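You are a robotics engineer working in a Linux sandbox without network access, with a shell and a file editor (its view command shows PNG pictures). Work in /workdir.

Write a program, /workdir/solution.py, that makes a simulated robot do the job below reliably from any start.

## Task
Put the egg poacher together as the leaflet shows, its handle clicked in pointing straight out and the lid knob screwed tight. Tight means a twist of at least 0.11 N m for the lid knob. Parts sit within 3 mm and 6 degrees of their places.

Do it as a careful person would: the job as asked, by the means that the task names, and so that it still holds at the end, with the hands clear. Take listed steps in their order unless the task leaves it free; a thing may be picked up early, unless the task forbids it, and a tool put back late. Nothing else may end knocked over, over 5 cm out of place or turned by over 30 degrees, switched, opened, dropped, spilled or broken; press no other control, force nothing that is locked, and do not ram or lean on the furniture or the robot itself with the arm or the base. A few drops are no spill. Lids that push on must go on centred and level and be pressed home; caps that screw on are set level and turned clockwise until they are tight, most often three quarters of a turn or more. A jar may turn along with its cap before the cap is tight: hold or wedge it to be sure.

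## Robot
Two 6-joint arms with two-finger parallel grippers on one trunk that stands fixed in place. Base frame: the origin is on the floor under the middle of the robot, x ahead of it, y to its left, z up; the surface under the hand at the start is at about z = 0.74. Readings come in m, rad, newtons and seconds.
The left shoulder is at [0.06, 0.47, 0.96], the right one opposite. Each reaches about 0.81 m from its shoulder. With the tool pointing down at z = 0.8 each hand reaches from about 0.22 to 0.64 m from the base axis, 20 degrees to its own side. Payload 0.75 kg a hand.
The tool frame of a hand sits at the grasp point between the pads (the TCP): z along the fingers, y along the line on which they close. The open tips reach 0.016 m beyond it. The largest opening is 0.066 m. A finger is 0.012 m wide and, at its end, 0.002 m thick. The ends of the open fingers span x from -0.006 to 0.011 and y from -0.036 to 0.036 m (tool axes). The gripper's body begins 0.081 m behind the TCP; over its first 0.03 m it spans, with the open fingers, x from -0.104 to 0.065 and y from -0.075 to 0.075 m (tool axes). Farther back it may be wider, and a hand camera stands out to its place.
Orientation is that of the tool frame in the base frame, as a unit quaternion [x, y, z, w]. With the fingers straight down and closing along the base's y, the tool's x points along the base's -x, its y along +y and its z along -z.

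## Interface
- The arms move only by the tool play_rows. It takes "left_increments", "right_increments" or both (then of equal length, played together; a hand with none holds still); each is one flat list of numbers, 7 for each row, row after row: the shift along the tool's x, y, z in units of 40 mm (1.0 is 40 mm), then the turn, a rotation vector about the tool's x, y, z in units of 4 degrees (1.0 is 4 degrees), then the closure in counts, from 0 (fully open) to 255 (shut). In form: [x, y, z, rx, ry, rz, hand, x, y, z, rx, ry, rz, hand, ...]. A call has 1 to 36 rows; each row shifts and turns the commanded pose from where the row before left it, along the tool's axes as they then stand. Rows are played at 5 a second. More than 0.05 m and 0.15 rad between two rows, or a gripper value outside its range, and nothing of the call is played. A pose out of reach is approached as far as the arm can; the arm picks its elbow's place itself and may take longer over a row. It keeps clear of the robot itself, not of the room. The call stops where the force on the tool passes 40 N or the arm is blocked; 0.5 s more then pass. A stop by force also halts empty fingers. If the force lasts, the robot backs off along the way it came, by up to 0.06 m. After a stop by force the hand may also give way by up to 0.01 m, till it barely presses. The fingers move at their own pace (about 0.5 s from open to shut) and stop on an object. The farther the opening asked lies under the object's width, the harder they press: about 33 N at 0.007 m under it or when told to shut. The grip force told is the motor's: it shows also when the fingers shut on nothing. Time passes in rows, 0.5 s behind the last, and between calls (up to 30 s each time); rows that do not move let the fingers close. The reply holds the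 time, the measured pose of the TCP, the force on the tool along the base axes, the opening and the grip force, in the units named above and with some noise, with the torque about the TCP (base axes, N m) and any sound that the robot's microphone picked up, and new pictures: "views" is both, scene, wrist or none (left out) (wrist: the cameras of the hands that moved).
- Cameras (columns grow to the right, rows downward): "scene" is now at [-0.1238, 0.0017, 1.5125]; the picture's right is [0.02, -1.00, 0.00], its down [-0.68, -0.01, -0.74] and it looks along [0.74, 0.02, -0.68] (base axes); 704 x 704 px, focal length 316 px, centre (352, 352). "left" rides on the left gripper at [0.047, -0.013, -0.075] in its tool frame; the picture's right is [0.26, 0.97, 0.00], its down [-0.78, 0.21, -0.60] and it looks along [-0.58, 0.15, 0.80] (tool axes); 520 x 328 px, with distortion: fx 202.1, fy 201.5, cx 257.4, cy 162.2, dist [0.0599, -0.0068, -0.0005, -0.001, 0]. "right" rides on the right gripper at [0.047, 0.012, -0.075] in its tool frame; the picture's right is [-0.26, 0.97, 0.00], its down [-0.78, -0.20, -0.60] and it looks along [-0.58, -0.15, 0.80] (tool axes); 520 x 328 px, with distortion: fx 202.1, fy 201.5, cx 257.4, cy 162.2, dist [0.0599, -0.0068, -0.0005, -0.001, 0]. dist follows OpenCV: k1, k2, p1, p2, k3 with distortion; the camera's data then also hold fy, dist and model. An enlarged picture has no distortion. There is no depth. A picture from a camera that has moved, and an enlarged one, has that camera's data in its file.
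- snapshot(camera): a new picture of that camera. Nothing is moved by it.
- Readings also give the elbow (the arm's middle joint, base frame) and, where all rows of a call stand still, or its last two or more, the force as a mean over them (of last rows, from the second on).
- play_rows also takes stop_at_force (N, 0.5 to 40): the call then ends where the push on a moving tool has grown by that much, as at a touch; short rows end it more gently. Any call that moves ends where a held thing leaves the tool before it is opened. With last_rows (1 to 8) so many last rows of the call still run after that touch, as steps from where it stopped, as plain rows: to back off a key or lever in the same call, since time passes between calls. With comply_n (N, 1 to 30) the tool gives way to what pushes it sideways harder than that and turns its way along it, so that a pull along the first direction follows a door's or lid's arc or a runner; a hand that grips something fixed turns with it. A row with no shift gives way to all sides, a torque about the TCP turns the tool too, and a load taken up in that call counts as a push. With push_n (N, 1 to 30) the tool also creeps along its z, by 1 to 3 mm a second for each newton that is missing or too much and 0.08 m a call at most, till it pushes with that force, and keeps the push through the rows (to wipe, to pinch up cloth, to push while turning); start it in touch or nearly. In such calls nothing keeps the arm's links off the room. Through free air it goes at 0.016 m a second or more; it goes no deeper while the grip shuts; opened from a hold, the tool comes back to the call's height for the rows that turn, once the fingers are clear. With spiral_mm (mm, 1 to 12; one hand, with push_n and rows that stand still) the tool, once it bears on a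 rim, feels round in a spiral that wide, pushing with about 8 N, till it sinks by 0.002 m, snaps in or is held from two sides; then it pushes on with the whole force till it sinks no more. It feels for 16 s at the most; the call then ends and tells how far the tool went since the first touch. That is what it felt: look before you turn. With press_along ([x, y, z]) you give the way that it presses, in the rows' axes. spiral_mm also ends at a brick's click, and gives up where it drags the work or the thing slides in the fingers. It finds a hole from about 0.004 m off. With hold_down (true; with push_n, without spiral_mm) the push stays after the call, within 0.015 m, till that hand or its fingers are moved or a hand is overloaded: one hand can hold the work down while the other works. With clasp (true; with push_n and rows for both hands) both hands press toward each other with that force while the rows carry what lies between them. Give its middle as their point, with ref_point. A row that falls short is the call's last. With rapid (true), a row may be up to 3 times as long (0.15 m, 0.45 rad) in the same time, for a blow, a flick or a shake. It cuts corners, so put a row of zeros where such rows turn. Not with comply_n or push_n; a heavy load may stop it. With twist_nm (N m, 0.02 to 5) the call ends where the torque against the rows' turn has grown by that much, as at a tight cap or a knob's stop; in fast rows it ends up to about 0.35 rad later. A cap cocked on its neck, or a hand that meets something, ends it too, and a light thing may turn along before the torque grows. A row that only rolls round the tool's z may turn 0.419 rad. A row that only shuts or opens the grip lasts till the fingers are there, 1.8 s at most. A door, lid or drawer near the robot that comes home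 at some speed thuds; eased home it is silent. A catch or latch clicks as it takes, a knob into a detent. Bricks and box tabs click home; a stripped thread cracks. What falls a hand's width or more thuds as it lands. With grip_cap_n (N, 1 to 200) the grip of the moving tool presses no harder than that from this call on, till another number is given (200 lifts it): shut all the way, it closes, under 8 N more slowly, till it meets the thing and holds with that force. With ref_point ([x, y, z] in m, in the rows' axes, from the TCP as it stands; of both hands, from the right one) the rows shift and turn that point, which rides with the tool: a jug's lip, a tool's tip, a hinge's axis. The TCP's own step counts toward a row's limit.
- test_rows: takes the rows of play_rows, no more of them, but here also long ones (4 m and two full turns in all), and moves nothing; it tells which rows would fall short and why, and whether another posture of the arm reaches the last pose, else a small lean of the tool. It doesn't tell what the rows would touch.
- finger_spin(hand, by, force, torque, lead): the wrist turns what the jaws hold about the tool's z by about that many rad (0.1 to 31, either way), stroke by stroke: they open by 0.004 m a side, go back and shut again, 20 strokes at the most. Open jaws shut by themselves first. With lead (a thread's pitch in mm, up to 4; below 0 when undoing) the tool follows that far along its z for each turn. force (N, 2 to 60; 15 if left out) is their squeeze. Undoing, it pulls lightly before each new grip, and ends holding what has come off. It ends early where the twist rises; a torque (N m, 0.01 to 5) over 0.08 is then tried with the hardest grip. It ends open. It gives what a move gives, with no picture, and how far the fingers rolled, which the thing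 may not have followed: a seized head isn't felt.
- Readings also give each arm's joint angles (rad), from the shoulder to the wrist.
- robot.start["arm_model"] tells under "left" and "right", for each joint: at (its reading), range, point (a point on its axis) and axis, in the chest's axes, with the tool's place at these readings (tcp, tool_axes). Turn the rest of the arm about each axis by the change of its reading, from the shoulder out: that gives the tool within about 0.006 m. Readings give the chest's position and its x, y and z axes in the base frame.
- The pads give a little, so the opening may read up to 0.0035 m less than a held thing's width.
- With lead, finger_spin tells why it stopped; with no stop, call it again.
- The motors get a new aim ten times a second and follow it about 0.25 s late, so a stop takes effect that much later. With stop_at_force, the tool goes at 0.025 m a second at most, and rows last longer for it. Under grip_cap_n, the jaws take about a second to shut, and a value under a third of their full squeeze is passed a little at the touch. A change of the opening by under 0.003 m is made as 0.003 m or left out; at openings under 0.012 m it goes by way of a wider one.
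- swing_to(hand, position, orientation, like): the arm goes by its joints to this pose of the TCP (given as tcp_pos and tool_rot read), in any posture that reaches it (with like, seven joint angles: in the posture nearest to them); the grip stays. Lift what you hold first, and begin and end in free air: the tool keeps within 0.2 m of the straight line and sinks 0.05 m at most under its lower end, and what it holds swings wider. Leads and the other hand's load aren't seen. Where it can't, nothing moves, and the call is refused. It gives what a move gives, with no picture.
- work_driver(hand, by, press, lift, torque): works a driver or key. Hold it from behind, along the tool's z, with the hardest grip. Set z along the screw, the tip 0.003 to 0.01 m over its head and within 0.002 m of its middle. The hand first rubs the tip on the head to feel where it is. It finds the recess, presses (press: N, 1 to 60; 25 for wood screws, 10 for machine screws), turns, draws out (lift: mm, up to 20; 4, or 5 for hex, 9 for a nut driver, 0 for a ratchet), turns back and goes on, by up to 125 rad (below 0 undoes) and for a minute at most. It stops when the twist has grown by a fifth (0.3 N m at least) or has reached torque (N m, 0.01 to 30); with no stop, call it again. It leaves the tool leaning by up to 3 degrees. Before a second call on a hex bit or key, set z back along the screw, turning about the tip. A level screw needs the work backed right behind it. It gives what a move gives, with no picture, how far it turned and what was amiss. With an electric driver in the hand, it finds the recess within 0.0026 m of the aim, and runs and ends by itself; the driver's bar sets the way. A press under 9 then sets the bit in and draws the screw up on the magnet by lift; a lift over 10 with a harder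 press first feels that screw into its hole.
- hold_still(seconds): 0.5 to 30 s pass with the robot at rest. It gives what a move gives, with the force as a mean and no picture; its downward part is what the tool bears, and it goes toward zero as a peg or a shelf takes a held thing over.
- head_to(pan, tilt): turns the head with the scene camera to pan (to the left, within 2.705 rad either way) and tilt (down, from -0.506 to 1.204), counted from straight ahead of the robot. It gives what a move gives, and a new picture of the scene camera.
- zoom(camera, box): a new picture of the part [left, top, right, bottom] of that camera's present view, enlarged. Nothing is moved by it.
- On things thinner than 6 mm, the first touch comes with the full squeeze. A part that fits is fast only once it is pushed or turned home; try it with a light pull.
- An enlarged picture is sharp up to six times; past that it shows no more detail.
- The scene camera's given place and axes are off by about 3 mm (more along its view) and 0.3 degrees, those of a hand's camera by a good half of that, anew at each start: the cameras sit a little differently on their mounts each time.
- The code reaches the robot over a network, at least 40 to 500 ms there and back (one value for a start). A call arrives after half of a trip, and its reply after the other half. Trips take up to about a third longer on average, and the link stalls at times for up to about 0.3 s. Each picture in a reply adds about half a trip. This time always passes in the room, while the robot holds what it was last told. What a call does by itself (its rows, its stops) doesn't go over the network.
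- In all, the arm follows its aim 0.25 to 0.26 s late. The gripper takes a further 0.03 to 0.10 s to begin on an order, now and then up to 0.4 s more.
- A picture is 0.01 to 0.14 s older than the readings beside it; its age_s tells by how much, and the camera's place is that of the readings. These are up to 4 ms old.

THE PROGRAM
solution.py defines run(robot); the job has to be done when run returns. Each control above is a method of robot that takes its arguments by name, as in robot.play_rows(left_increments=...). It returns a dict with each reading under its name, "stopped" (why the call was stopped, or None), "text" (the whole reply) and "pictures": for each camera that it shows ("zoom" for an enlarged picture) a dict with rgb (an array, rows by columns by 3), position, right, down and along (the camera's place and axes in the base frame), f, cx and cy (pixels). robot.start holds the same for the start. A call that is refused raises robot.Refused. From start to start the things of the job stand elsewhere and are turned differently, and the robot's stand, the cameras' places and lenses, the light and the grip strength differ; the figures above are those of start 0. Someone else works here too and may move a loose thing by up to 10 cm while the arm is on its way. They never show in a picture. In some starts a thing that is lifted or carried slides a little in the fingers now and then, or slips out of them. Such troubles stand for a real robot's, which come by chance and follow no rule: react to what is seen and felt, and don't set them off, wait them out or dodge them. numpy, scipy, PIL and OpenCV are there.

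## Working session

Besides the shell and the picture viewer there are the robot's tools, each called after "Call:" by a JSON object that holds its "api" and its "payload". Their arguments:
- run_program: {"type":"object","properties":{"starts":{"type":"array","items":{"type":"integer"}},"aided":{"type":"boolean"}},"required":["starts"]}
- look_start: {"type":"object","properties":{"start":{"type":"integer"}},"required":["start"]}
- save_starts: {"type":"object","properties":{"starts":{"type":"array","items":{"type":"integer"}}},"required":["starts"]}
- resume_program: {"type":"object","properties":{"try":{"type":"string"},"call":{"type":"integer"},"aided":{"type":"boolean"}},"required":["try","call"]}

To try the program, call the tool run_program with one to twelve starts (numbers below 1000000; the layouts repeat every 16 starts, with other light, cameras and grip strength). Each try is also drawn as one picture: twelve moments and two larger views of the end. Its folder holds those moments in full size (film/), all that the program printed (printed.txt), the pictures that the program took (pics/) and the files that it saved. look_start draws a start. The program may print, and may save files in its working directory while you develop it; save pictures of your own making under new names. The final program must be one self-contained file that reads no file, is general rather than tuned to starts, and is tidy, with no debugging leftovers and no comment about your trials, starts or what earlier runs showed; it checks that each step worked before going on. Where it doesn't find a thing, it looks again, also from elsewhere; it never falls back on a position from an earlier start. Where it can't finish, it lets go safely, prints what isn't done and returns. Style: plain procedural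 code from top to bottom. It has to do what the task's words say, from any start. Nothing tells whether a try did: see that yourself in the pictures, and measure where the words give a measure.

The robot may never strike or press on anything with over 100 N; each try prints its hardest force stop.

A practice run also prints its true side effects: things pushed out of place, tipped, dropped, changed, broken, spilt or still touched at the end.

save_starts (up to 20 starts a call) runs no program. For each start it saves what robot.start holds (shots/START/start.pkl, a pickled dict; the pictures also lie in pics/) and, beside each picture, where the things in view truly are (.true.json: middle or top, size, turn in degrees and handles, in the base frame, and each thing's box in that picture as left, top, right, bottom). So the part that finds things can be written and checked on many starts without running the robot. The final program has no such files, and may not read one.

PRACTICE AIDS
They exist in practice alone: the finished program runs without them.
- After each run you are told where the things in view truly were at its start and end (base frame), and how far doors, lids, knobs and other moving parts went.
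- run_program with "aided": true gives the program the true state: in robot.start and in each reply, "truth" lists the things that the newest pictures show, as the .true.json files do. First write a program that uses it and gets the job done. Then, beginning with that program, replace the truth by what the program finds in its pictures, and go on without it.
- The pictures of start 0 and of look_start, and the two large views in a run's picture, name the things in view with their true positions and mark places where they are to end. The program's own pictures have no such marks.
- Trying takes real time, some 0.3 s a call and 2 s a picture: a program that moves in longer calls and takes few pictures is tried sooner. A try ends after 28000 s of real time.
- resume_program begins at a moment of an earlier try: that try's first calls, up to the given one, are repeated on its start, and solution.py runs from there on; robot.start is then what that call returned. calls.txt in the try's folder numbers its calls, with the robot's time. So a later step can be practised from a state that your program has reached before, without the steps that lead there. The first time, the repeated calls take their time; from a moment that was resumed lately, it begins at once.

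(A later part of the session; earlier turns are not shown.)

```bash
cd /workdir && cp final_v4.py solution.py && cat src/a_poses.py src/b_shapes.py src/c_pictures.py
```

```text
"""Puts the egg poacher together: handle, insert, four cups, lid and knob, in the leaflet's order.

The parts are found by fitting their edges to the cameras' pictures. The pan is drawn to where the right hand can work
on it from above, and the left hand passes over what lies out of the right hand's reach. Before each step the table
is looked over anew, so that whatever has been moved, has slipped or has not gone home is taken up again.
"""
from contextlib import suppress
from types import SimpleNamespace

import cv2
import numpy as np
from scipy.spatial.transform import Rotation

MM = 0.001
UP = np.array([0.0, 0.0, 1.0])
TABLE = 0.74
BOARD_TOP = TABLE + 12 * MM
SHOULDER = {"left": np.array([0.06, 0.47, 0.96]), "right": np.array([0.06, -0.47, 0.96])}


# ---------------------------------------------------------------- poses

def unit(v):
    return v / np.maximum(np.linalg.norm(v, axis=-1, keepdims=True), 1e-12)


def frame(position=(0, 0, 0), rotvec=(0, 0, 0)):
    T = np.eye(4)
    T[:3, :3] = Rotation.from_rotvec(rotvec).as_matrix()
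    T[:3, 3] = position
    return T


def spin(degrees, axis=UP):
    return frame(rotvec=np.radians(degrees) * np.asarray(axis))


def heading(degrees):
    return np.array([np.cos(np.radians(degrees)), np.sin(np.radians(degrees)), 0.0])


def carry(T, points):
    return np.asarray(points, float) @ T[:3, :3].T + T[:3, 3]


def moved(T, shift=(0, 0, 0), turn=(0, 0, 0)):
    """T shifted, and turned about its own origin, both in the outer axes."""
    out = frame(T[:3, 3] + shift, turn)
    out[:3, :3] = out[:3, :3] @ T[:3, :3]
    return out


def gap(A, B):
    """The shift and the turn, in one vector, that move A to B."""
    return np.r_[B[:3, 3] - A[:3, 3], Rotation.from_matrix(B[:3, :3] @ A[:3, :3].T).as_rotvec()]


def within(outer, T):
    """T as seen from the frame outer."""
    return np.linalg.solve(outer, T)


def yaw_of(T):
    return np.degrees(np.arctan2(T[..., 1, 0] - T[..., 0, 1], T[..., 0, 0] + T[..., 1, 1]))


def tilt_of(T):
    return np.degrees(np.arccos(np.clip(T[..., 2, 2], -1, 1)))


def levelled(T):
    return frame(T[:3, 3]) @ spin(yaw_of(T))


def wrap(degrees, period=360):
    return (degrees + period / 2) % period - period / 2


# ---------------------------------------------------------------- shapes

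def chain(corners, pitch):
    """Points along a chain of straight edges, each with its tangent."""
    out = []
    for a, b in zip(np.array(corners[:-1], float), np.array(corners[1:], float)):
        n = int(np.clip(1.5 * np.linalg.norm(b - a) / pitch, 2, 40))
        out += [np.r_[a + (b - a) * (k + 1) / (n + 1), unit(b - a)] for k in range(n)]
    return np.array(out)


def shape(rings=(), walls=(), loops=(), rounded=(), rounding=3.0, dents=1.2, profile=(), bores=(), boxes=(), posts=(),
          pitch=3.0, period=0):
    """A part's edges, in mm: rings (x, y, z, r), outlines of cones (r0, z0, r1, z1) round its axis, chains of sharp
    edges, and chains of rounded ones, which show only as the outline, with dents of so much. The turned profile, less
    its bores (x, y, r), and the boxes hide edges. The posts (x, y, top, r) are the room that the part takes up.
    It looks the same after a turn by period degrees (0: by any)."""
    sharp, round_edges = [chain(loop, pitch) for loop in loops], [chain(loop, pitch) for loop in rounded]
    for x, y, z, r in rings:
        a = np.linspace(0, 2 * np.pi, int(np.clip(2 * np.pi * r / pitch, 24, 120)), endpoint=False)
        sharp.append(np.c_[x + r * np.cos(a), y + r * np.sin(a), 0 * a + z, -np.sin(a), np.cos(a), 0 * a])
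    cones = [(r0 + (r1 - r0) * t, z0 + (z1 - z0) * t, r1 - r0, z1 - z0)
             for r0, z0, r1, z1 in walls for t in np.linspace(0.15, 0.85, 5)]
    solid = np.zeros((400, 480), np.uint8)
    if len(profile):
        cv2.fillPoly(solid, [np.round(np.array(profile) * 4 + [0, 160]).astype(np.int32)], 1)
        solid = cv2.erode(solid, np.ones((5, 5), np.uint8))
    points = np.vstack(sharp + round_edges)[:, :3] * MM
    return SimpleNamespace(sharp=np.vstack(sharp) * MM, rods=np.vstack(round_edges + [np.zeros((0, 6))]) * MM,
                           cones=np.array(cones, float).reshape(-1, 4) * MM, solid=solid, period=period,
                           rounding=rounding * MM, dents=dents * MM,
                           bores=np.array(bores, float).reshape(-1, 3) * MM,
                           boxes=np.array(boxes, float).reshape(-1, 2, 3) * MM, posts=np.array(posts, float) * MM,
                           points=points, middle=(points.min(0) + points.max(0)) / 2,
                           radius=np.ptp(points, axis=0).max() / 2)


def hidden(part, points, eye):
    """Which points (in the part's frame) the part's solid hides from the eye."""
    way = unit(eye - points)
    out = np.zeros(len(points), bool)
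    if part.solid.any():
        ray = points[:, None] + way[:, None] * np.r_[1.5:30:1.0, 30:2000 * part.radius + 20:2.0][:, None] * MM
        r = np.clip(np.hypot(ray[..., 0], ray[..., 1]) * 4000, 0, 479).astype(int)
        z = np.clip(ray[..., 2] * 4000 + 160, 0, 399).astype(int)
        inside = part.solid[z, r] > 0
        for x, y, radius in part.bores:
            inside &= np.hypot(ray[..., 0] - x, ray[..., 1] - y) > radius + 0.5 * MM
        out |= inside.any(1)
    for low, high in part.boxes:
        a, b = (low + 0.4 * MM - points) / (way + 1e-12), (high - 0.4 * MM - points) / (way + 1e-12)
        out |= np.maximum(np.minimum(a, b).max(1), 0) < np.maximum(a, b).min(1)
    return out


def covered(covers, points, eye):
    """Which points are hidden from the eye by any of some parts, each given with its pose."""
    out = np.zeros(len(points), bool)
    for part, T in covers:
        out |= hidden(part, carry(np.linalg.inv(T), points), carry(np.linalg.inv(T), eye))
    return out


def edges_seen(part, eye):
    """Points and tangents of the edges and outlines that show from the eye (all in the part's frame)."""
    r, z, dr, dz = part.cones.T
    cosine = (dz * r + dr * (eye[2] - z)) / (dz * np.hypot(eye[0], eye[1]) + 1e-12)
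    ok = np.abs(cosine) < 0.98
    r, z, dr, dz = (np.tile(v[ok], 2) for v in (r, z, dr, dz))
    a = np.arctan2(eye[1], eye[0]) + np.r_[np.arccos(cosine[ok]), -np.arccos(cosine[ok])]
    rods = np.vstack([part.rods, part.rods * [1, 1, 1, -1, -1, -1]])
    aside = unit(np.cross(rods[:, 3:], eye - rods[:, :3]))
    outermost = (aside @ part.rods[:, :3].T).max(1, initial=-1) < (aside * rods[:, :3]).sum(1) + part.dents
    edges = np.vstack([part.sharp, (rods + np.c_[part.rounding * aside, 0 * aside])[outermost],
                       np.c_[r * np.cos(a), r * np.sin(a), z, dr * np.cos(a), dr * np.sin(a), dz]])
    points, tangents = edges[:, :3], unit(edges[:, 3:])
    show = ~hidden(part, points, eye)
    return points[show], tangents[show]


# Each part's frame has its origin at the middle of its underside (the handle's: of its peg's) and z up.
# x points to the pan's lug, along the handle, to a cup's tab and between two holes of the insert.
# The board's origin is the middle of its top; its posts are the handle's rests and the leaflet's foot behind it.
HOLES = [52 * heading(a)[:2] for a in (45, 135, 225, 315)]
HANDLE_PLAN = [(-8, -6.95), (135.9, -10.45), (144, -2.2), (144, 2.2), (135.9, 10.45), (-8, 6.95), (-8, -6.95)]
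BOARD = shape(loops=[[(-160, -430, 0), (160, -430, 0), (160, 430, 0), (-160, 430, 0), (-160, -430, 0)],
                     [(-160, -430, -12), (-160, 430, -12)]],
              posts=[(x, y, 20, 12) for x in (-138, -125, -112) for y in (-233, -317)]
              + [(220, y, 20, 30) for y in range(-210, 211, 42)])
PAN = shape(rings=[(0, 0, 58, 101.5), (0, 0, 58, 98.5), (0, 0, 42.5, 92.3), (0, 0, 3, 86), (0, 0, 40.5, 101.5),
                   (117.3, 0, 35, 7.2)],
            loops=[[(101, -11.7, z), (128, -11.7, z), (128, 11.7, z), (101, 11.7, z)] for z in (34.7, 21.3)],
            profile=[(0, 0), (88, 0), (96, 11), (96, 38), (101.5, 40.5), (101.5, 58), (98.5, 58), (98.5, 42.5),
                     (92.3, 42.5), (92.3, 10), (86, 3), (0, 3)],
            boxes=[[(100, -12, 21), (128, 12, 35)]], posts=[(0, 0, 58, 102), (116, 0, 35, 16)], period=360)
LUG = SimpleNamespace(**{**vars(PAN), "sharp": PAN.sharp[PAN.sharp[:, 0] > 103 * MM]})
HANDLE = shape(rings=[(18, 0, 32.3, 6.05)] * 2 + [(0, 0, 0, 6.1)], walls=[(6.1, 1, 6.1, 12)],
               rounded=[[(x, y, z) for x, y in HANDLE_PLAN] for z in (15, 27.3)]
               + [[(x, y, 15), (x, y, 27.3)] for x, y in HANDLE_PLAN[:-1]],
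               profile=[(0, 0), (6, 0), (6, 12), (0, 12)], boxes=[[(-10, -9.3, 12.2), (138, 9.3, 30)]],
               posts=[(x, 0, 32, 15) for x in range(0, 140, 19)], pitch=2.5, period=360)
INSERT = shape(rings=[(x, y, z, r) for x, y, r in [(0, 0, 97)] + [(*h, 28.5) for h in HOLES] for z in (0, 3)]
               + [(0, 0, 28.5, 8.5), (0, 0, 11, 8.7)], walls=[(9, 11, 9, 28)],
               profile=[(0, 0), (97, 0), (97, 3), (4, 3), (4, 11), (9, 11), (9, 29), (0, 29)],
               bores=[(*h, 28.5) for h in HOLES], posts=[(0, 0, 3, 97), (0, 0, 29, 9)], pitch=4.5, period=90)
CUP = shape(rings=[(0, 0, 27, 31.5), (0, 0, 27, 25.7), (0, 0, 2, 20), (0, 0, 10, 24.8)],
            rounded=[[(28.8, -6.5, 27), (28.8, -6.5, 42.7), (28.8, 6.5, 42.7), (28.8, 6.5, 27)]], rounding=1.5,
            profile=[(0, 0), (18, 0), (24.8, 10), (27, 25), (31.5, 25), (31.5, 27), (0, 27)],
            boxes=[[(27.5, -7.3, 27), (30.1, 7.3, 43.3)]], posts=[(0, 0, 27, 32), (26, 0, 44, 8)], period=360)
LID = shape(rings=[(0, 0, 7, 102.5), (0, 0, 9, 102.5), (0, 0, 12, 93.9), (0, 0, 66, 2)]
            + [(0, 0, 55, 13), (0, 0, 39.5, 14)] * 2, walls=[(14, 40, 14, 54), (2.9, 55, 2.9, 65)] * 2,
            rounded=[[(*84.5 * heading(a)[:2], 23.7) for a in np.arange(0, 361, 7.5)]], rounding=8, dents=3, pitch=4,
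            profile=[(0, 0), (96, 0), (96, 7), (102.5, 7), (102.5, 9), (93.5, 12), (92, 23), (86, 29), (50, 36),
                     (14, 39.5), (14, 55), (3, 55), (3, 66), (0, 66)],
            posts=[(0, 0, 12, 103), (0, 0, 31, 93), (0, 0, 39, 50), (0, 0, 66, 14)])
LOBES = [(19.3 + 0.56 * np.cos(np.radians(12 * a))) * heading(a)[:2] for a in np.arange(0, 361, 7.5)]
KNOB = shape(rings=[(0, 0, 0, 13), (0, 0, 0, 4.3), (0, 0, 27.3, 18.8)], walls=[(21, 14, 21, 26), (13, 0, 13, 7)],
             rounded=[[(*corner, z) for corner in LOBES] for z in (14.35, 24.9)], rounding=1.5, dents=1.9,
             profile=[(0, 0), (13, 0), (13, 7.5), (20.3, 13), (20.3, 26), (17, 27.6), (0, 28)],
             posts=[(0, 0, 28, 22)], period=30)
TAB = np.array([28.8, 0, 36.5])
CUPS = ("cup 1", "cup 2", "cup 3", "cup 4")
PARTS = {"pan": PAN, "handle": HANDLE, "insert": INSERT, **dict.fromkeys(CUPS, CUP), "lid": LID, "knob": KNOB}

# The fingers, in the tool's frame: the outline of the open tips, and the hull of one finger from its pad outward.
FINGERTIPS = shape(loops=[[(15, 47 * s, -14), (9.2, 33.4 * s, 16), (-1.2, 33.4 * s, 16), (-6.7, 33.4 * s, -14)]
                          for s in (1, -1)], pitch=1.5)
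FINGER_HULL = [(-1.5, 0, 16), (9.5, 0, 16), (9.5, 1, 16), (-17, 0, -70), (17, 0, -45), (21, 25, -40), (-17, 25, -40),
               (21, 27, -48), (17, 27, -70), (-17, 27, -70)]


# ---------------------------------------------------------------- pictures

def project(pic, points):
    d = np.asarray(points, float) - pic["position"]
    depth = np.maximum(d @ pic["along"], 0.004)
    x, y = d @ pic["right"] / depth, d @ pic["down"] / depth
    if "dist" in pic:
        k1, k2, p1, p2 = pic["dist"][:4]
        r2 = np.minimum(x * x + y * y, 4.0)
        k = 1 + k1 * r2 + k2 * r2 * r2
        x, y = x * k + 2 * p1 * x * y + p2 * (r2 + 2 * x * x), y * k + p1 * (r2 + 2 * y * y) + 2 * p2 * x * y
    return np.stack([pic["cx"] + pic["f"] * x, pic["cy"] + pic.get("fy", pic["f"]) * y], -1)


def sample(image, pixels):
    flat = pixels.reshape(-1, pixels.shape[-2], 2).astype(np.float32)
    out = cv2.remap(image, flat, None, cv2.INTER_LINEAR, borderMode=cv2.BORDER_REPLICATE)
    return out.reshape(pixels.shape[:-1] + image.shape[2:])


def prepare(pic):
    """A copy of a picture with what the edge search needs; "free" marks the pixels that may be used."""
    image = 16 * np.sqrt(pic["rgb"].astype(np.float32) + 4)
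    soft = cv2.GaussianBlur(image, (0, 0), 1.2)
    gx, gy = cv2.Sobel(soft, -1, 1, 0, scale=1 / 8), cv2.Sobel(soft, -1, 0, 1, scale=1 / 8)
    return {**pic, **{key: np.array(pic[key], float) for key in ("position", "right", "down", "along")},
            "image": cv2.GaussianBlur(image, (0, 0), 0.7),
            "tensor": np.dstack([(gx * gx).sum(2), (gx * gy).sum(2), (gy * gy).sum(2)]),
            "free": np.pad(np.ones(np.subtract(image.shape[:2], 6), np.uint8), 3)}


def usable(pic, pixels):
    rows, columns = pic["free"].shape
    return pic["free"][np.clip(pixels[..., 1], 0, rows - 1).astype(int),
                       np.clip(pixels[..., 0], 0, columns - 1).astype(int)] > 0


def blot(pic, mask, points):
    """Clears the pixels of a mask that the hull of some points takes up in a picture."""
    points = points[(points - pic["position"]) @ pic["along"] > 0.008]
    if len(points):
        hull = cv2.convexHull(project(pic, points).astype(np.int32))
        cv2.fillPoly(mask, [hull], 0)
        cv2.polylines(mask, [hull], True, 0, 7)


def outline(pic, part, T, covers=()):
    """A part's edge points that should show in a picture: in its own frame, as pixels, and their normals."""
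    points, tangents = edges_seen(part, carry(np.linalg.inv(T), pic["position"]))
    world = carry(T, points)
    show = ((world - pic["position"]) @ pic["along"] > 0.02) & ~covered(covers, world, pic["position"])
    pixels = project(pic, world)
    along = unit(project(pic, carry(T, points + 1e-4 * tangents)) - pixels)
    return points[show], pixels[show], along[show][:, ::-1] * [1, -1]


def edge_strength(pic, pixels, normals):
    """From 0 to 1: how clearly edges with these normals run through each set of pixels."""
    xx, xy, yy = np.moveaxis(sample(pic["tensor"], pixels), -1, 0)
    across = xx * normals[..., 0] ** 2 + 2 * xy * normals[..., 0] * normals[..., 1] + yy * normals[..., 1] ** 2
    g = np.maximum(np.sqrt(np.maximum(across, 0)) - 1.5 * np.sqrt(np.maximum(xx + yy - across, 0)), 0)
    show = usable(pic, pixels)
    return (g / (g + 3.0) * show).sum(-1) / (0.5 * show.sum(-1) + 0.5 * show.shape[-1])


def edge_offsets(pic, pixels, normals, reach):
    """For each pixel, the way along its normal to the best edge within reach, and that edge's clearness."""
    steps = np.arange(-reach - 1.0, reach + 1.01, 0.5)
    line = pixels[:, None] + steps[None, :, None] * normals[:, None]
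    side = normals[:, None, ::-1] * [1, -1]
    colours = sum(sample(pic["image"], line + s * side) for s in (-1.2, 0, 1.2)) / 3
    g = np.linalg.norm(colours[:, 2:] - colours[:, :-2], axis=2)
    a, b, c = g[:, :-2], g[:, 1:-1], g[:, 2:]
    at = steps[2:-2]
    clear = b / (b + 5.0) * ((b >= a) & (b > c)) * usable(pic, line[:, 2:-2])
    best = (np.arange(len(g)), np.argmax(clear * np.exp(-(at / reach) ** 2), axis=1))
    fine = 0.25 * (a[best] - c[best]) / np.minimum(a[best] - 2 * b[best] + c[best], -1e-6)
    return at[best[1]] + np.clip(fine, -0.25, 0.25), clear[best]


def loose(shift, tilt, turn, rise=None):
    """A spread of so many mm sideways and up, and degrees of tilt and turn."""
    return np.diag(np.r_[np.array([shift, shift, shift if rise is None else rise]) * MM,
                         np.radians([tilt, tilt, turn])] ** 2)


def refine(pic, part, T, prior, spread, covers=(), reaches=(6, 4, 3, 2, 2)):
    """Pulls a part's pose onto the picture's edges, held loosely to the prior pose by the 6 x 6 spread.
    The fit holds the pose, its spread, and as its score the share of the edges that the picture bears out."""
    hold = np.linalg.inv(spread)
    for reach in reaches:
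        points, pixels, normals = outline(pic, part, T, covers)
        show = usable(pic, pixels)
        if show.sum() < 10:
            return SimpleNamespace(pose=T, spread=spread, score=0.0, borne=0.0)
        points, pixels, normals = points[show], pixels[show], normals[show]
        offsets, clear = edge_offsets(pic, pixels, normals, reach)
        arms = points @ T[:3, :3].T
        rates = np.stack([((project(pic, T[:3, 3] + arms + d) - pixels) * normals).sum(1)
                          for d in 1e-5 * np.eye(3)], 1) / 1e-5
        J = np.c_[rates, np.cross(arms, rates)]
        pull, step = hold @ gap(T, prior), np.zeros(6)
        for _ in range(4):
            w = 0.5 * clear ** 2 / (1 + ((offsets - J @ step) / (0.3 * reach)) ** 2) ** 2
            firm = J.T @ (J * w[:, None]) + hold
            step = np.linalg.solve(firm, J.T @ (w * offsets) + pull)
        T = moved(T, step[:3], step[3:])
    borne = np.minimum(clear / 0.6, 1) * np.exp(-0.5 * ((offsets - J @ step) / 0.8) ** 2)
    return SimpleNamespace(pose=T, spread=np.linalg.inv(firm), score=borne.sum() / (len(borne) + 4),
                           borne=borne.sum())


def merit(fit):
    """A fit's worth beside one that shows other edges of the part: its score, weighted by how many bear it out."""
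    return fit.score * fit.borne ** 0.5


def grid(half_x, half_y, stride):
    """Level shifts in rows and columns, up to so far each way."""
    xs, ys = (np.arange(-round(half / stride), round(half / stride) + 1) * stride for half in (half_x, half_y))
    return np.stack(np.meshgrid(xs, ys, [0.0], indexing="ij"), -1)[:, :, 0]


def peaks(score, size, keep):
    """The rows and columns of the highest few local maxima."""
    score = score.astype(np.float32)
    found = np.argwhere(score >= cv2.dilate(score, np.ones((size, size), np.uint8)))
    return sorted(map(tuple, found), key=lambda k: -score[k])[:keep]


def sweep(pic, part, T, half_x, half_y, covers=(), keep=2):
    """The best few places for a part as it slides level by up to so far from T, with their scores."""
    points, _, normals = outline(pic, part, T, covers)
    if len(points) < 10:
        return []
    pick = slice(None, None, max(1, len(points) // 80))
    world = carry(T, points[pick])
    stride = max(1.8 * np.linalg.norm(world.mean(0) - pic["position"]) / pic["f"], min(half_x / 16, 4 * MM))
    shifts = grid(half_x, half_y, stride)
    score = np.vstack([edge_strength(pic, project(pic, rows[:, :, None] + world), normals[pick])
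                       for rows in np.array_split(shifts, 1 + shifts.size // 12000)])
    return [(score[k], moved(T, shifts[k])) for k in peaks(score, 5, keep)]


def locate(pic, part, guesses, radius, spread, covers=(), keep=5):
    """The best fit of a part that lies within radius of one of the guessed poses."""
    starts = sorted(((score, T) for guess in guesses for score, T in sweep(pic, part, guess, radius, radius, covers)),
                    key=lambda start: -start[0])[:keep]
    fits = [refine(pic, part, T, T, spread, covers) for _, T in starts]
    fits.append(SimpleNamespace(pose=guesses[0], spread=spread, score=0.0, borne=0.0))
    return max(fits, key=lambda fit: fit.score)


def best_turn(pic, part, fit, spread, covers=()):
    """The fit, or a better one with the part turned about its own axis. The pan's turn shows by its lug alone."""
    if not part.period or part is HANDLE:
        return fit
    mark = LUG if part is PAN else part
    stride = min(np.degrees(2.5 * MM / part.radius), part.period / 12)
    turned = [fit.pose @ spin(a) for a in np.arange(0, part.period, stride)]
    views = [outline(pic, mark, T, covers)[1:] for T in turned]
    score = np.array([edge_strength(pic, *view) * len(view[0]) ** 0.5 if len(view[0]) > 9 else 0 for view in views])
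    fits = [fit] + [refine(pic, part, turned[k], turned[k], spread, covers, (4, 3, 2, 2))
                    for k, _ in peaks(score[:, None], 5, 3)]
    marks = [refine(pic, mark, fit.pose, fit.pose, loose(0.3, 0.1, 0.1), covers, (2,)) for fit in fits]
    return fits[np.argmax([merit(seen) for seen in marks])]
```

```bash
cd /workdir && cat src/d_survey.py
```

```text
# ---------------------------------------------------------------- looking the table over

WORK_AREA = np.array([0.49, -0.10, BOARD_TOP])
WORK_HALF = (0.305, 0.62)
BASE_PLATE = np.array([(x, y, 0.833) for x in (0.0, 0.185) for y in (-0.62, 0.62)])
FAIR, SURE = 0.5, 0.68
GROUPS = {"pan": ("pan", "handle"), "insert": ("insert", *CUPS), "lid": ("lid",), "knob": ("knob",)}


def zoom_on(job, points, margin):
    """An enlarged picture from the scene camera round some points, with a margin in its pixels."""
    pixels = project(job.scene, points)
    middle, half = (pixels.min(0) + pixels.max(0)) / 2, np.ptp(pixels, axis=0).max() / 2 + margin
    box = [float(v) for v in np.r_[middle - half, middle + half]]
    pic = prepare(job.robot.zoom(camera="scene", box=box)["pictures"]["zoom"])
    blot(pic, pic["free"], BASE_PLATE)
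    return pic


def close_up(job, spot, hand=None):
    """The sharpest picture of what lies round a spot, from the scene camera or else from a hand's."""
    if hand:
        return hand_picture(job, hand, spot + grid(0.12, 0.12, 0.12).reshape(-1, 3))
    return zoom_on(job, [spot], 58 * job.scene["f"] / 316)


def find_board(pic):
    """The board's pose, by the step in brightness round its edge."""
    light = np.log(pic["image"][..., 1])
    rim = BOARD.points[BOARD.points[:, 2] == 0]
    inward = -np.sign(rim) * (np.abs(rim) > np.array([159, 429, 1]) * MM) * 6 * MM
    shifts = grid(0.18, 0.25, 4 * MM)
    inner, outer = (sample(light, project(pic, WORK_AREA + shifts[:, :, None] + rim + s * inward)) for s in (1, -1))
    T = frame(WORK_AREA + shifts[peaks(np.clip(inner - outer, -0.05, 0.05).mean(2), 5, 1)[0]])
    return refine(pic, BOARD, T, T, loose(10, 0.05, 2, 0.2))


def inside_board(job, points):
    """How far points lie inside the board's edge (below zero: outside)."""
    return (np.array([160, 430]) * MM - np.abs(carry(np.linalg.inv(job.board), points)[..., :2])).min(-1)


def surface_under(job, points):
    return np.where(inside_board(job, points) > 0, BOARD_TOP, TABLE)


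def support_under(job, name, points):
    """How high a part is borne at some points: by the table, the board, or the pan and what is fitted in it."""
    if name == "pan":
        return surface_under(job, points)
    top = 83 if "lid" in job.seated else 52 if PARTS[name].radius > 50 * MM else 46 if "insert" in job.seated else 3
    over_pan = np.linalg.norm((points - job.places["pan"][:3, 3])[..., :2], axis=-1) < 0.1
    return np.where(over_pan, job.places["pan"][2, 3] + top * MM, surface_under(job, points))


def resting(part, turned, spot, level):
    """The pose of a part, turned so, whose middle is over a spot and whose lowest point is at a level."""
    middle = carry(turned, part.middle)
    lowest = min(carry(turned, np.vstack([part.points, [0, 0, 0]]))[:, 2])
    return moved(turned, [spot[0] - middle[0], spot[1] - middle[1], level - lowest])


def ways_to_lie(part, tumbled):
    """The ways in which a part may be turned when it stands or leans on the board's edge, or when it has tumbled."""
    if part is HANDLE:
        lying = [spin(roll, [1, 0, 0]) for roll in (90, 180, 270)] if tumbled else [np.eye(4), spin(5, [0, 1, 0])]
        return [spin(a) @ way for a in range(0, 360, 6) for way in lying]
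    if part is CUP:
        tilts = (65, 100, 170) if tumbled else (0, 25)
    elif part is KNOB:
        tilts = (25, 90, 180) if tumbled else (0, 59)
    else:
        tilts = (0,) if part is PAN else (15,) if tumbled else (0, 6.5)
    return [spin(tilt, heading(a)) @ spin(turn) for tilt in tilts for turn in ((0, 10, 20) if part is KNOB else (0,))
            for a in range(0, 360 if tilt % 180 else 1, 30 if tilt > 9 else 45)]


def colour_map(job, pic, part):
    """From 0 to 1: how much each pixel has a cup's yellow, or else the black of the handle and the knob."""
    rgb = cv2.GaussianBlur(pic["rgb"].astype(np.float32), (0, 0), 1) + 2
    board = project(pic, carry(job.board, grid(0.15, 0.42, 0.02)))
    wood = np.median(sample(rgb, board)[usable(pic, board) == usable(pic, board).max()], axis=0)
    red, green, blue = np.moveaxis(rgb / wood, -1, 0)
    if part is CUP:
        return np.clip((0.85 - blue / green) / 0.2, 0, 1)
    return np.maximum(np.clip((0.36 - red) / 0.1, 0, 1),
                      np.clip((0.75 - red) / 0.15, 0, 1) * np.clip((blue / red - 1.1) / 0.15, 0, 1))


def has_its_colour(job, pic, part, T):
    if part.radius > 90 * MM:
        return True
    inner = project(pic, carry(T, 0.7 * part.points + 0.3 * part.middle))
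    show = usable(pic, inner)
    return (sample(colour_map(job, pic, part).astype(np.float32), inner) * show).sum() > 0.45 * show.sum()


def likely_spots(job, pic, name):
    """Where a wide picture suggests a part's middle to be, the likeliest first and other parts' places last."""
    part, free = PARTS[name], pic["free"].copy()
    for other, T in job.places.items():
        if other != name and (part is not CUP or PARTS[other] is CUP):
            blot(pic, free, carry(T, np.vstack([PARTS[other].points, PARTS[other].points * [1, 1, 0]])))
    if name in ("pan", "insert", "lid"):
        found = [start for y in (-2, 0, 2) for start in sweep({**pic, "free": free}, part, frame(
            WORK_AREA + [0, y * WORK_HALF[1] / 3, 0]), WORK_HALF[0], WORK_HALF[1] / 3)]
        on_pan = [job.places["pan"][:3, 3] + 50 * MM * UP] if job.seated else []
        return [T[:3, 3] for _, T in sorted(found, key=lambda start: -start[0])[:3]] + on_pan
    spots = WORK_AREA + grid(*WORK_HALF, 4 * MM)
    spots[..., 2] = support_under(job, name, spots) + 15 * MM
    colour = colour_map(job, pic, part) * (free if part is CUP else 0.25 * pic["free"] + 0.75 * free)
    plan = sample(colour.astype(np.float32), project(pic, spots))
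    score = cv2.GaussianBlur(plan, (0, 0), part.radius / (7 * MM), borderType=cv2.BORDER_CONSTANT)
    if part is KNOB:
        score -= cv2.GaussianBlur(plan, (0, 0), 9, borderType=cv2.BORDER_CONSTANT)
    return [spots[k] for k in peaks(score, 11, 3) if score[k] > 0.05]


def covers_of(job, name, but=()):
    """The other parts near a part, with their poses."""
    return [(PARTS[other], T) for other, T in job.places.items() if other != name and other not in but
            and np.linalg.norm(T[:3, 3] - job.places.get(name, T)[:3, 3]) < 0.3]


def base_of(name):
    """The part that a part is put onto."""
    return "insert" if name in CUPS else "lid" if name == "knob" else "pan"


def put(job, name, T):
    """Notes a part's place. All that is fitted to it goes along with it."""
    for other in job.seated:
        if base_of(other) == name:
            put(job, other, T @ within(job.places[name], job.places[other]))
    job.places[name] = T


def assembly(job, pic, only=PARTS):
    """The pan and all that is fitted to it as one shape, made of the edges that show from a picture's camera.
    Where only the insert and its cups are asked for, they show through the lid's glass."""
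    eye = carry(np.linalg.inv(job.places["pan"]), pic["position"])
    members = {name: within(job.places["pan"], job.places[name]) for name in ("pan", *job.seated)}
    edges = []
    for name, seat in members.items():
        if name in only:
            points, tangents = edges_seen(PARTS[name], carry(np.linalg.inv(seat), eye))
            points, tangents = carry(seat, points), tangents @ seat[:3, :3].T
            clear = (name, "lid") if only == GROUPS["insert"] else (name,)
            covers = [(PARTS[other], T) for other, T in members.items() if other not in clear]
            edges.append(np.c_[points, tangents][~covered(covers, points, eye)])
    return SimpleNamespace(**{**vars(PAN), "sharp": np.vstack(edges), "solid": np.zeros(1), "boxes": []})


def single_out(job, pic, name):
    """Measures the pan with its handle, the insert with its cups or the lid by themselves, for they have some play
    in each other. Their turn is changed much only where the picture clearly shows it. Tells the fit's score."""
    pan, part = job.places["pan"], assembly(job, pic, GROUPS[name])
    fit, turned = (locate(pic, part, [pan @ spin(a) for a in turns], 5 * MM, loose(3, 0.1, 2, 0.3), keep=12)
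                   for turns in ([0], [-6, -4, -2, 2, 4, 6]))
    fit = turned if turned.score > fit.score + 0.03 else fit
    if fit.score > FAIR:
        put(job, name, levelled(fit.pose @ within(pan, job.places[name])))
    return fit.score


def examine(job, wide, name, spot, hand):
    """The best fit of a part whose middle is about over a spot, however it lies there."""
    part, covers = PARTS[name], covers_of(job, name)
    big = part.radius > 50 * MM
    reach = 0 if big else 15 * MM
    pic, best = close_up(job, spot + part.middle * [0, 0, 1], hand), None
    for tumbled in (False, True):
        rests = 7 * MM if part is HANDLE else 0
        guesses = [resting(part, turned, spot, level + rests * (tilt_of(turned) < 1))
                   for turned in ways_to_lie(part, tumbled)
                   for level in np.unique(support_under(job, name, spot + grid(reach, reach, 0.015)))]
        spread = loose(10, 0.05 if part is PAN else 4 if big else 8, 10, 4)
        if big:
            rough = best_turn(wide, part, locate(wide, part, guesses, 25 * MM, spread), spread)
            guesses = [moved(rough.pose, rise * MM * unit(rough.pose[:3, 3] - pic["position"])) for rise in (-8, 0, 8)]
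        fit = locate(pic, part, guesses, (5 if big else 15) * MM, spread, covers, 3 if big else 10)
        fit = best_turn(pic, part, fit, spread, covers)
        best = fit if best is None or fit.score > best.score + 0.05 else best
        if best.score > SURE:
            break
    return best


def find(job, wide, name, hand=None):
    """Looks for a loose part in a wide picture and notes its place. Tells whether it was found."""
    taken = [carry(T, PARTS[other].middle) for other, T in job.places.items() if other in CUPS]
    score, place = 0.62 if hand else FAIR, None
    for spot in likely_spots(job, wide, name):
        fit = examine(job, wide, name, spot, hand)
        middle = carry(fit.pose, PARTS[name].middle)
        twin = name in CUPS and any(np.linalg.norm(middle - point) < 20 * MM for point in taken)
        if fit.score > score and not twin and has_its_colour(job, wide, PARTS[name], fit.pose):
            score, place = fit.score, fit.pose
        if score > (0.62 if name == "pan" else SURE):
            break
    if place is not None:
        job.places[name] = levelled(place) if tilt_of(place) < 1 + 0.2 / PARTS[name].radius else place
    return place is not None


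def find_from_elsewhere(job, name):
    """Looks for a part from above with the hands' cameras, from one place after the other."""
    found = False
    for hand, places in (("right", [(0.3, -0.15), (0.5, -0.2), (0.5, -0.5), (0.3, -0.5)]),
                         ("left", [(0.3, 0.15), (0.5, 0.2), (0.4, 0.45)])):
        for x, y in places:
            if not found:
                follow(job, hand, [frame([x, y, 1.03]) @ spin(10, [0, 1, 0]) @ DOWN], 35 * MM)
                found = find(job, hand_picture(job, hand), name, hand)
        park(job, hand)
    return found


def track_pan(job, wide):
    """Finds the pan, with what is fitted to it, round its last place. Tells its close-up."""
    last, spread = job.surveyed["pan"][0], loose(5, 0.05, 3, 0.2)
    for radius, turns in ((20 * MM, range(-6, 7, 3)), (150 * MM, range(-60, 61, 5))):
        put(job, "pan", last)
        put(job, "pan", locate(wide, assembly(job, wide), [last @ spin(a) for a in turns], radius, spread).pose)
        pic = close_up(job, carry(job.places["pan"], [0.04, 0, 0.04]))
        if single_out(job, pic, "pan") > FAIR:
            return pic
    raise Mishap("the pan is not to be seen")


def skew_of(pan, handle):
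    """By how many degrees the handle is turned anticlockwise from pointing straight away from the pan's middle."""
    x, y, _ = within(levelled(handle), pan)[:3, 3]
    return np.degrees(np.arctan2(y, -x))


def check_seat(job, pic, name):
    """Measures how a fitted part lies. If that is not as the leaflet shows, it counts as loose again, unless it may
    be fast or has been laid in three times; then it is noted as doubtful. The insert's turn is put right in place."""
    part, T = PARTS[name], job.places[name]
    big = part.radius > 90 * MM
    tilted = [T] + [T @ spin(3.5, heading(a)) for a in range(0, 360, 45) if big]
    turned = [T] + [T @ spin(a) for a in (-12, -8, -4, 4, 8, 12) if part is INSERT or part is CUP]
    fit, other = (locate(pic, part, guesses, 8 * MM, loose(3, 3, 4, 0.3), covers_of(job, name, ["lid"]), 9)
                  for guesses in (tilted, turned))
    fit = other if other.score > fit.score + 0.015 else fit
    error = min((gap(seat, fit.pose) for seat in seats(job, name)), key=lambda e: 100 * np.hypot(*e[:2]) + abs(e[5]))
    turn = abs(skew_of(job.places["pan"], fit.pose) if part is HANDLE else np.degrees(error[5]) * (part is CUP))
    final = fit.score > FAIR if part is KNOB else part is HANDLE or job.tries[name] >= 3
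    square = turn < (5 if final or "lid" in job.seated else 4) and tilt_of(fit.pose) < (1.5 if big else 5)
    job.doubted.discard(name)
    if fit.score > 0.45 and np.hypot(*error[:2]) < 3.5 * MM and square:
        put(job, name, T if name == "handle" else levelled(fit.pose))
    elif final:
        job.doubted.add(name)
    else:
        job.seated.remove(name)
        del job.places[name]
        if fit.score > FAIR:
            job.places[name] = fit.pose


def clearness(pic, name, T):
    return edge_strength(pic, *outline(pic, PARTS[name], T)[1:])


def survey(job):
    """Parks the hands, checks the cups and what was fitted last, and brings the places of all parts up to date.
    A part that the hand has missed twice running is looked for from elsewhere first."""
    for hand in SHOULDER:
        park(job, hand)
    wide = zoom_on(job, WORK_AREA + np.array([-1, 1])[:, None] * [0.26, WORK_HALF[1], 0], 0)
    job.board = find_board(wide).pose
    fitted = {name: job.places[name] for name in ("pan", *job.seated) if job.seated}
    job.places = {name: T for name, (T, clear) in job.surveyed.items()
                  if name != "pan" and name not in job.touched and clearness(wide, name, T) > 0.8 * clear} | fitted
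    if job.seated:
        pic = track_pan(job, wide)
        for name in [name for name in job.seated[:-1] if name in ("insert", "lid")]:
            single_out(job, pic, name)
        for name in job.seated[::-1]:
            if name == job.seated[-1] or name in CUPS and "knob" not in job.seated:
                check_seat(job, pic, name)
    for name in ("pan", "insert", "lid", "handle", *CUPS, "knob"):
        if not (name in job.places or job.misses[name] % 3 == 2 and find_from_elsewhere(job, name)
                or find(job, wide, name) or find_from_elsewhere(job, name)):
            raise Mishap(f"the {name} is not to be seen")
        job.surveyed[name] = job.places[name], clearness(wide, name, job.places[name])
        job.touched.discard(name)
```

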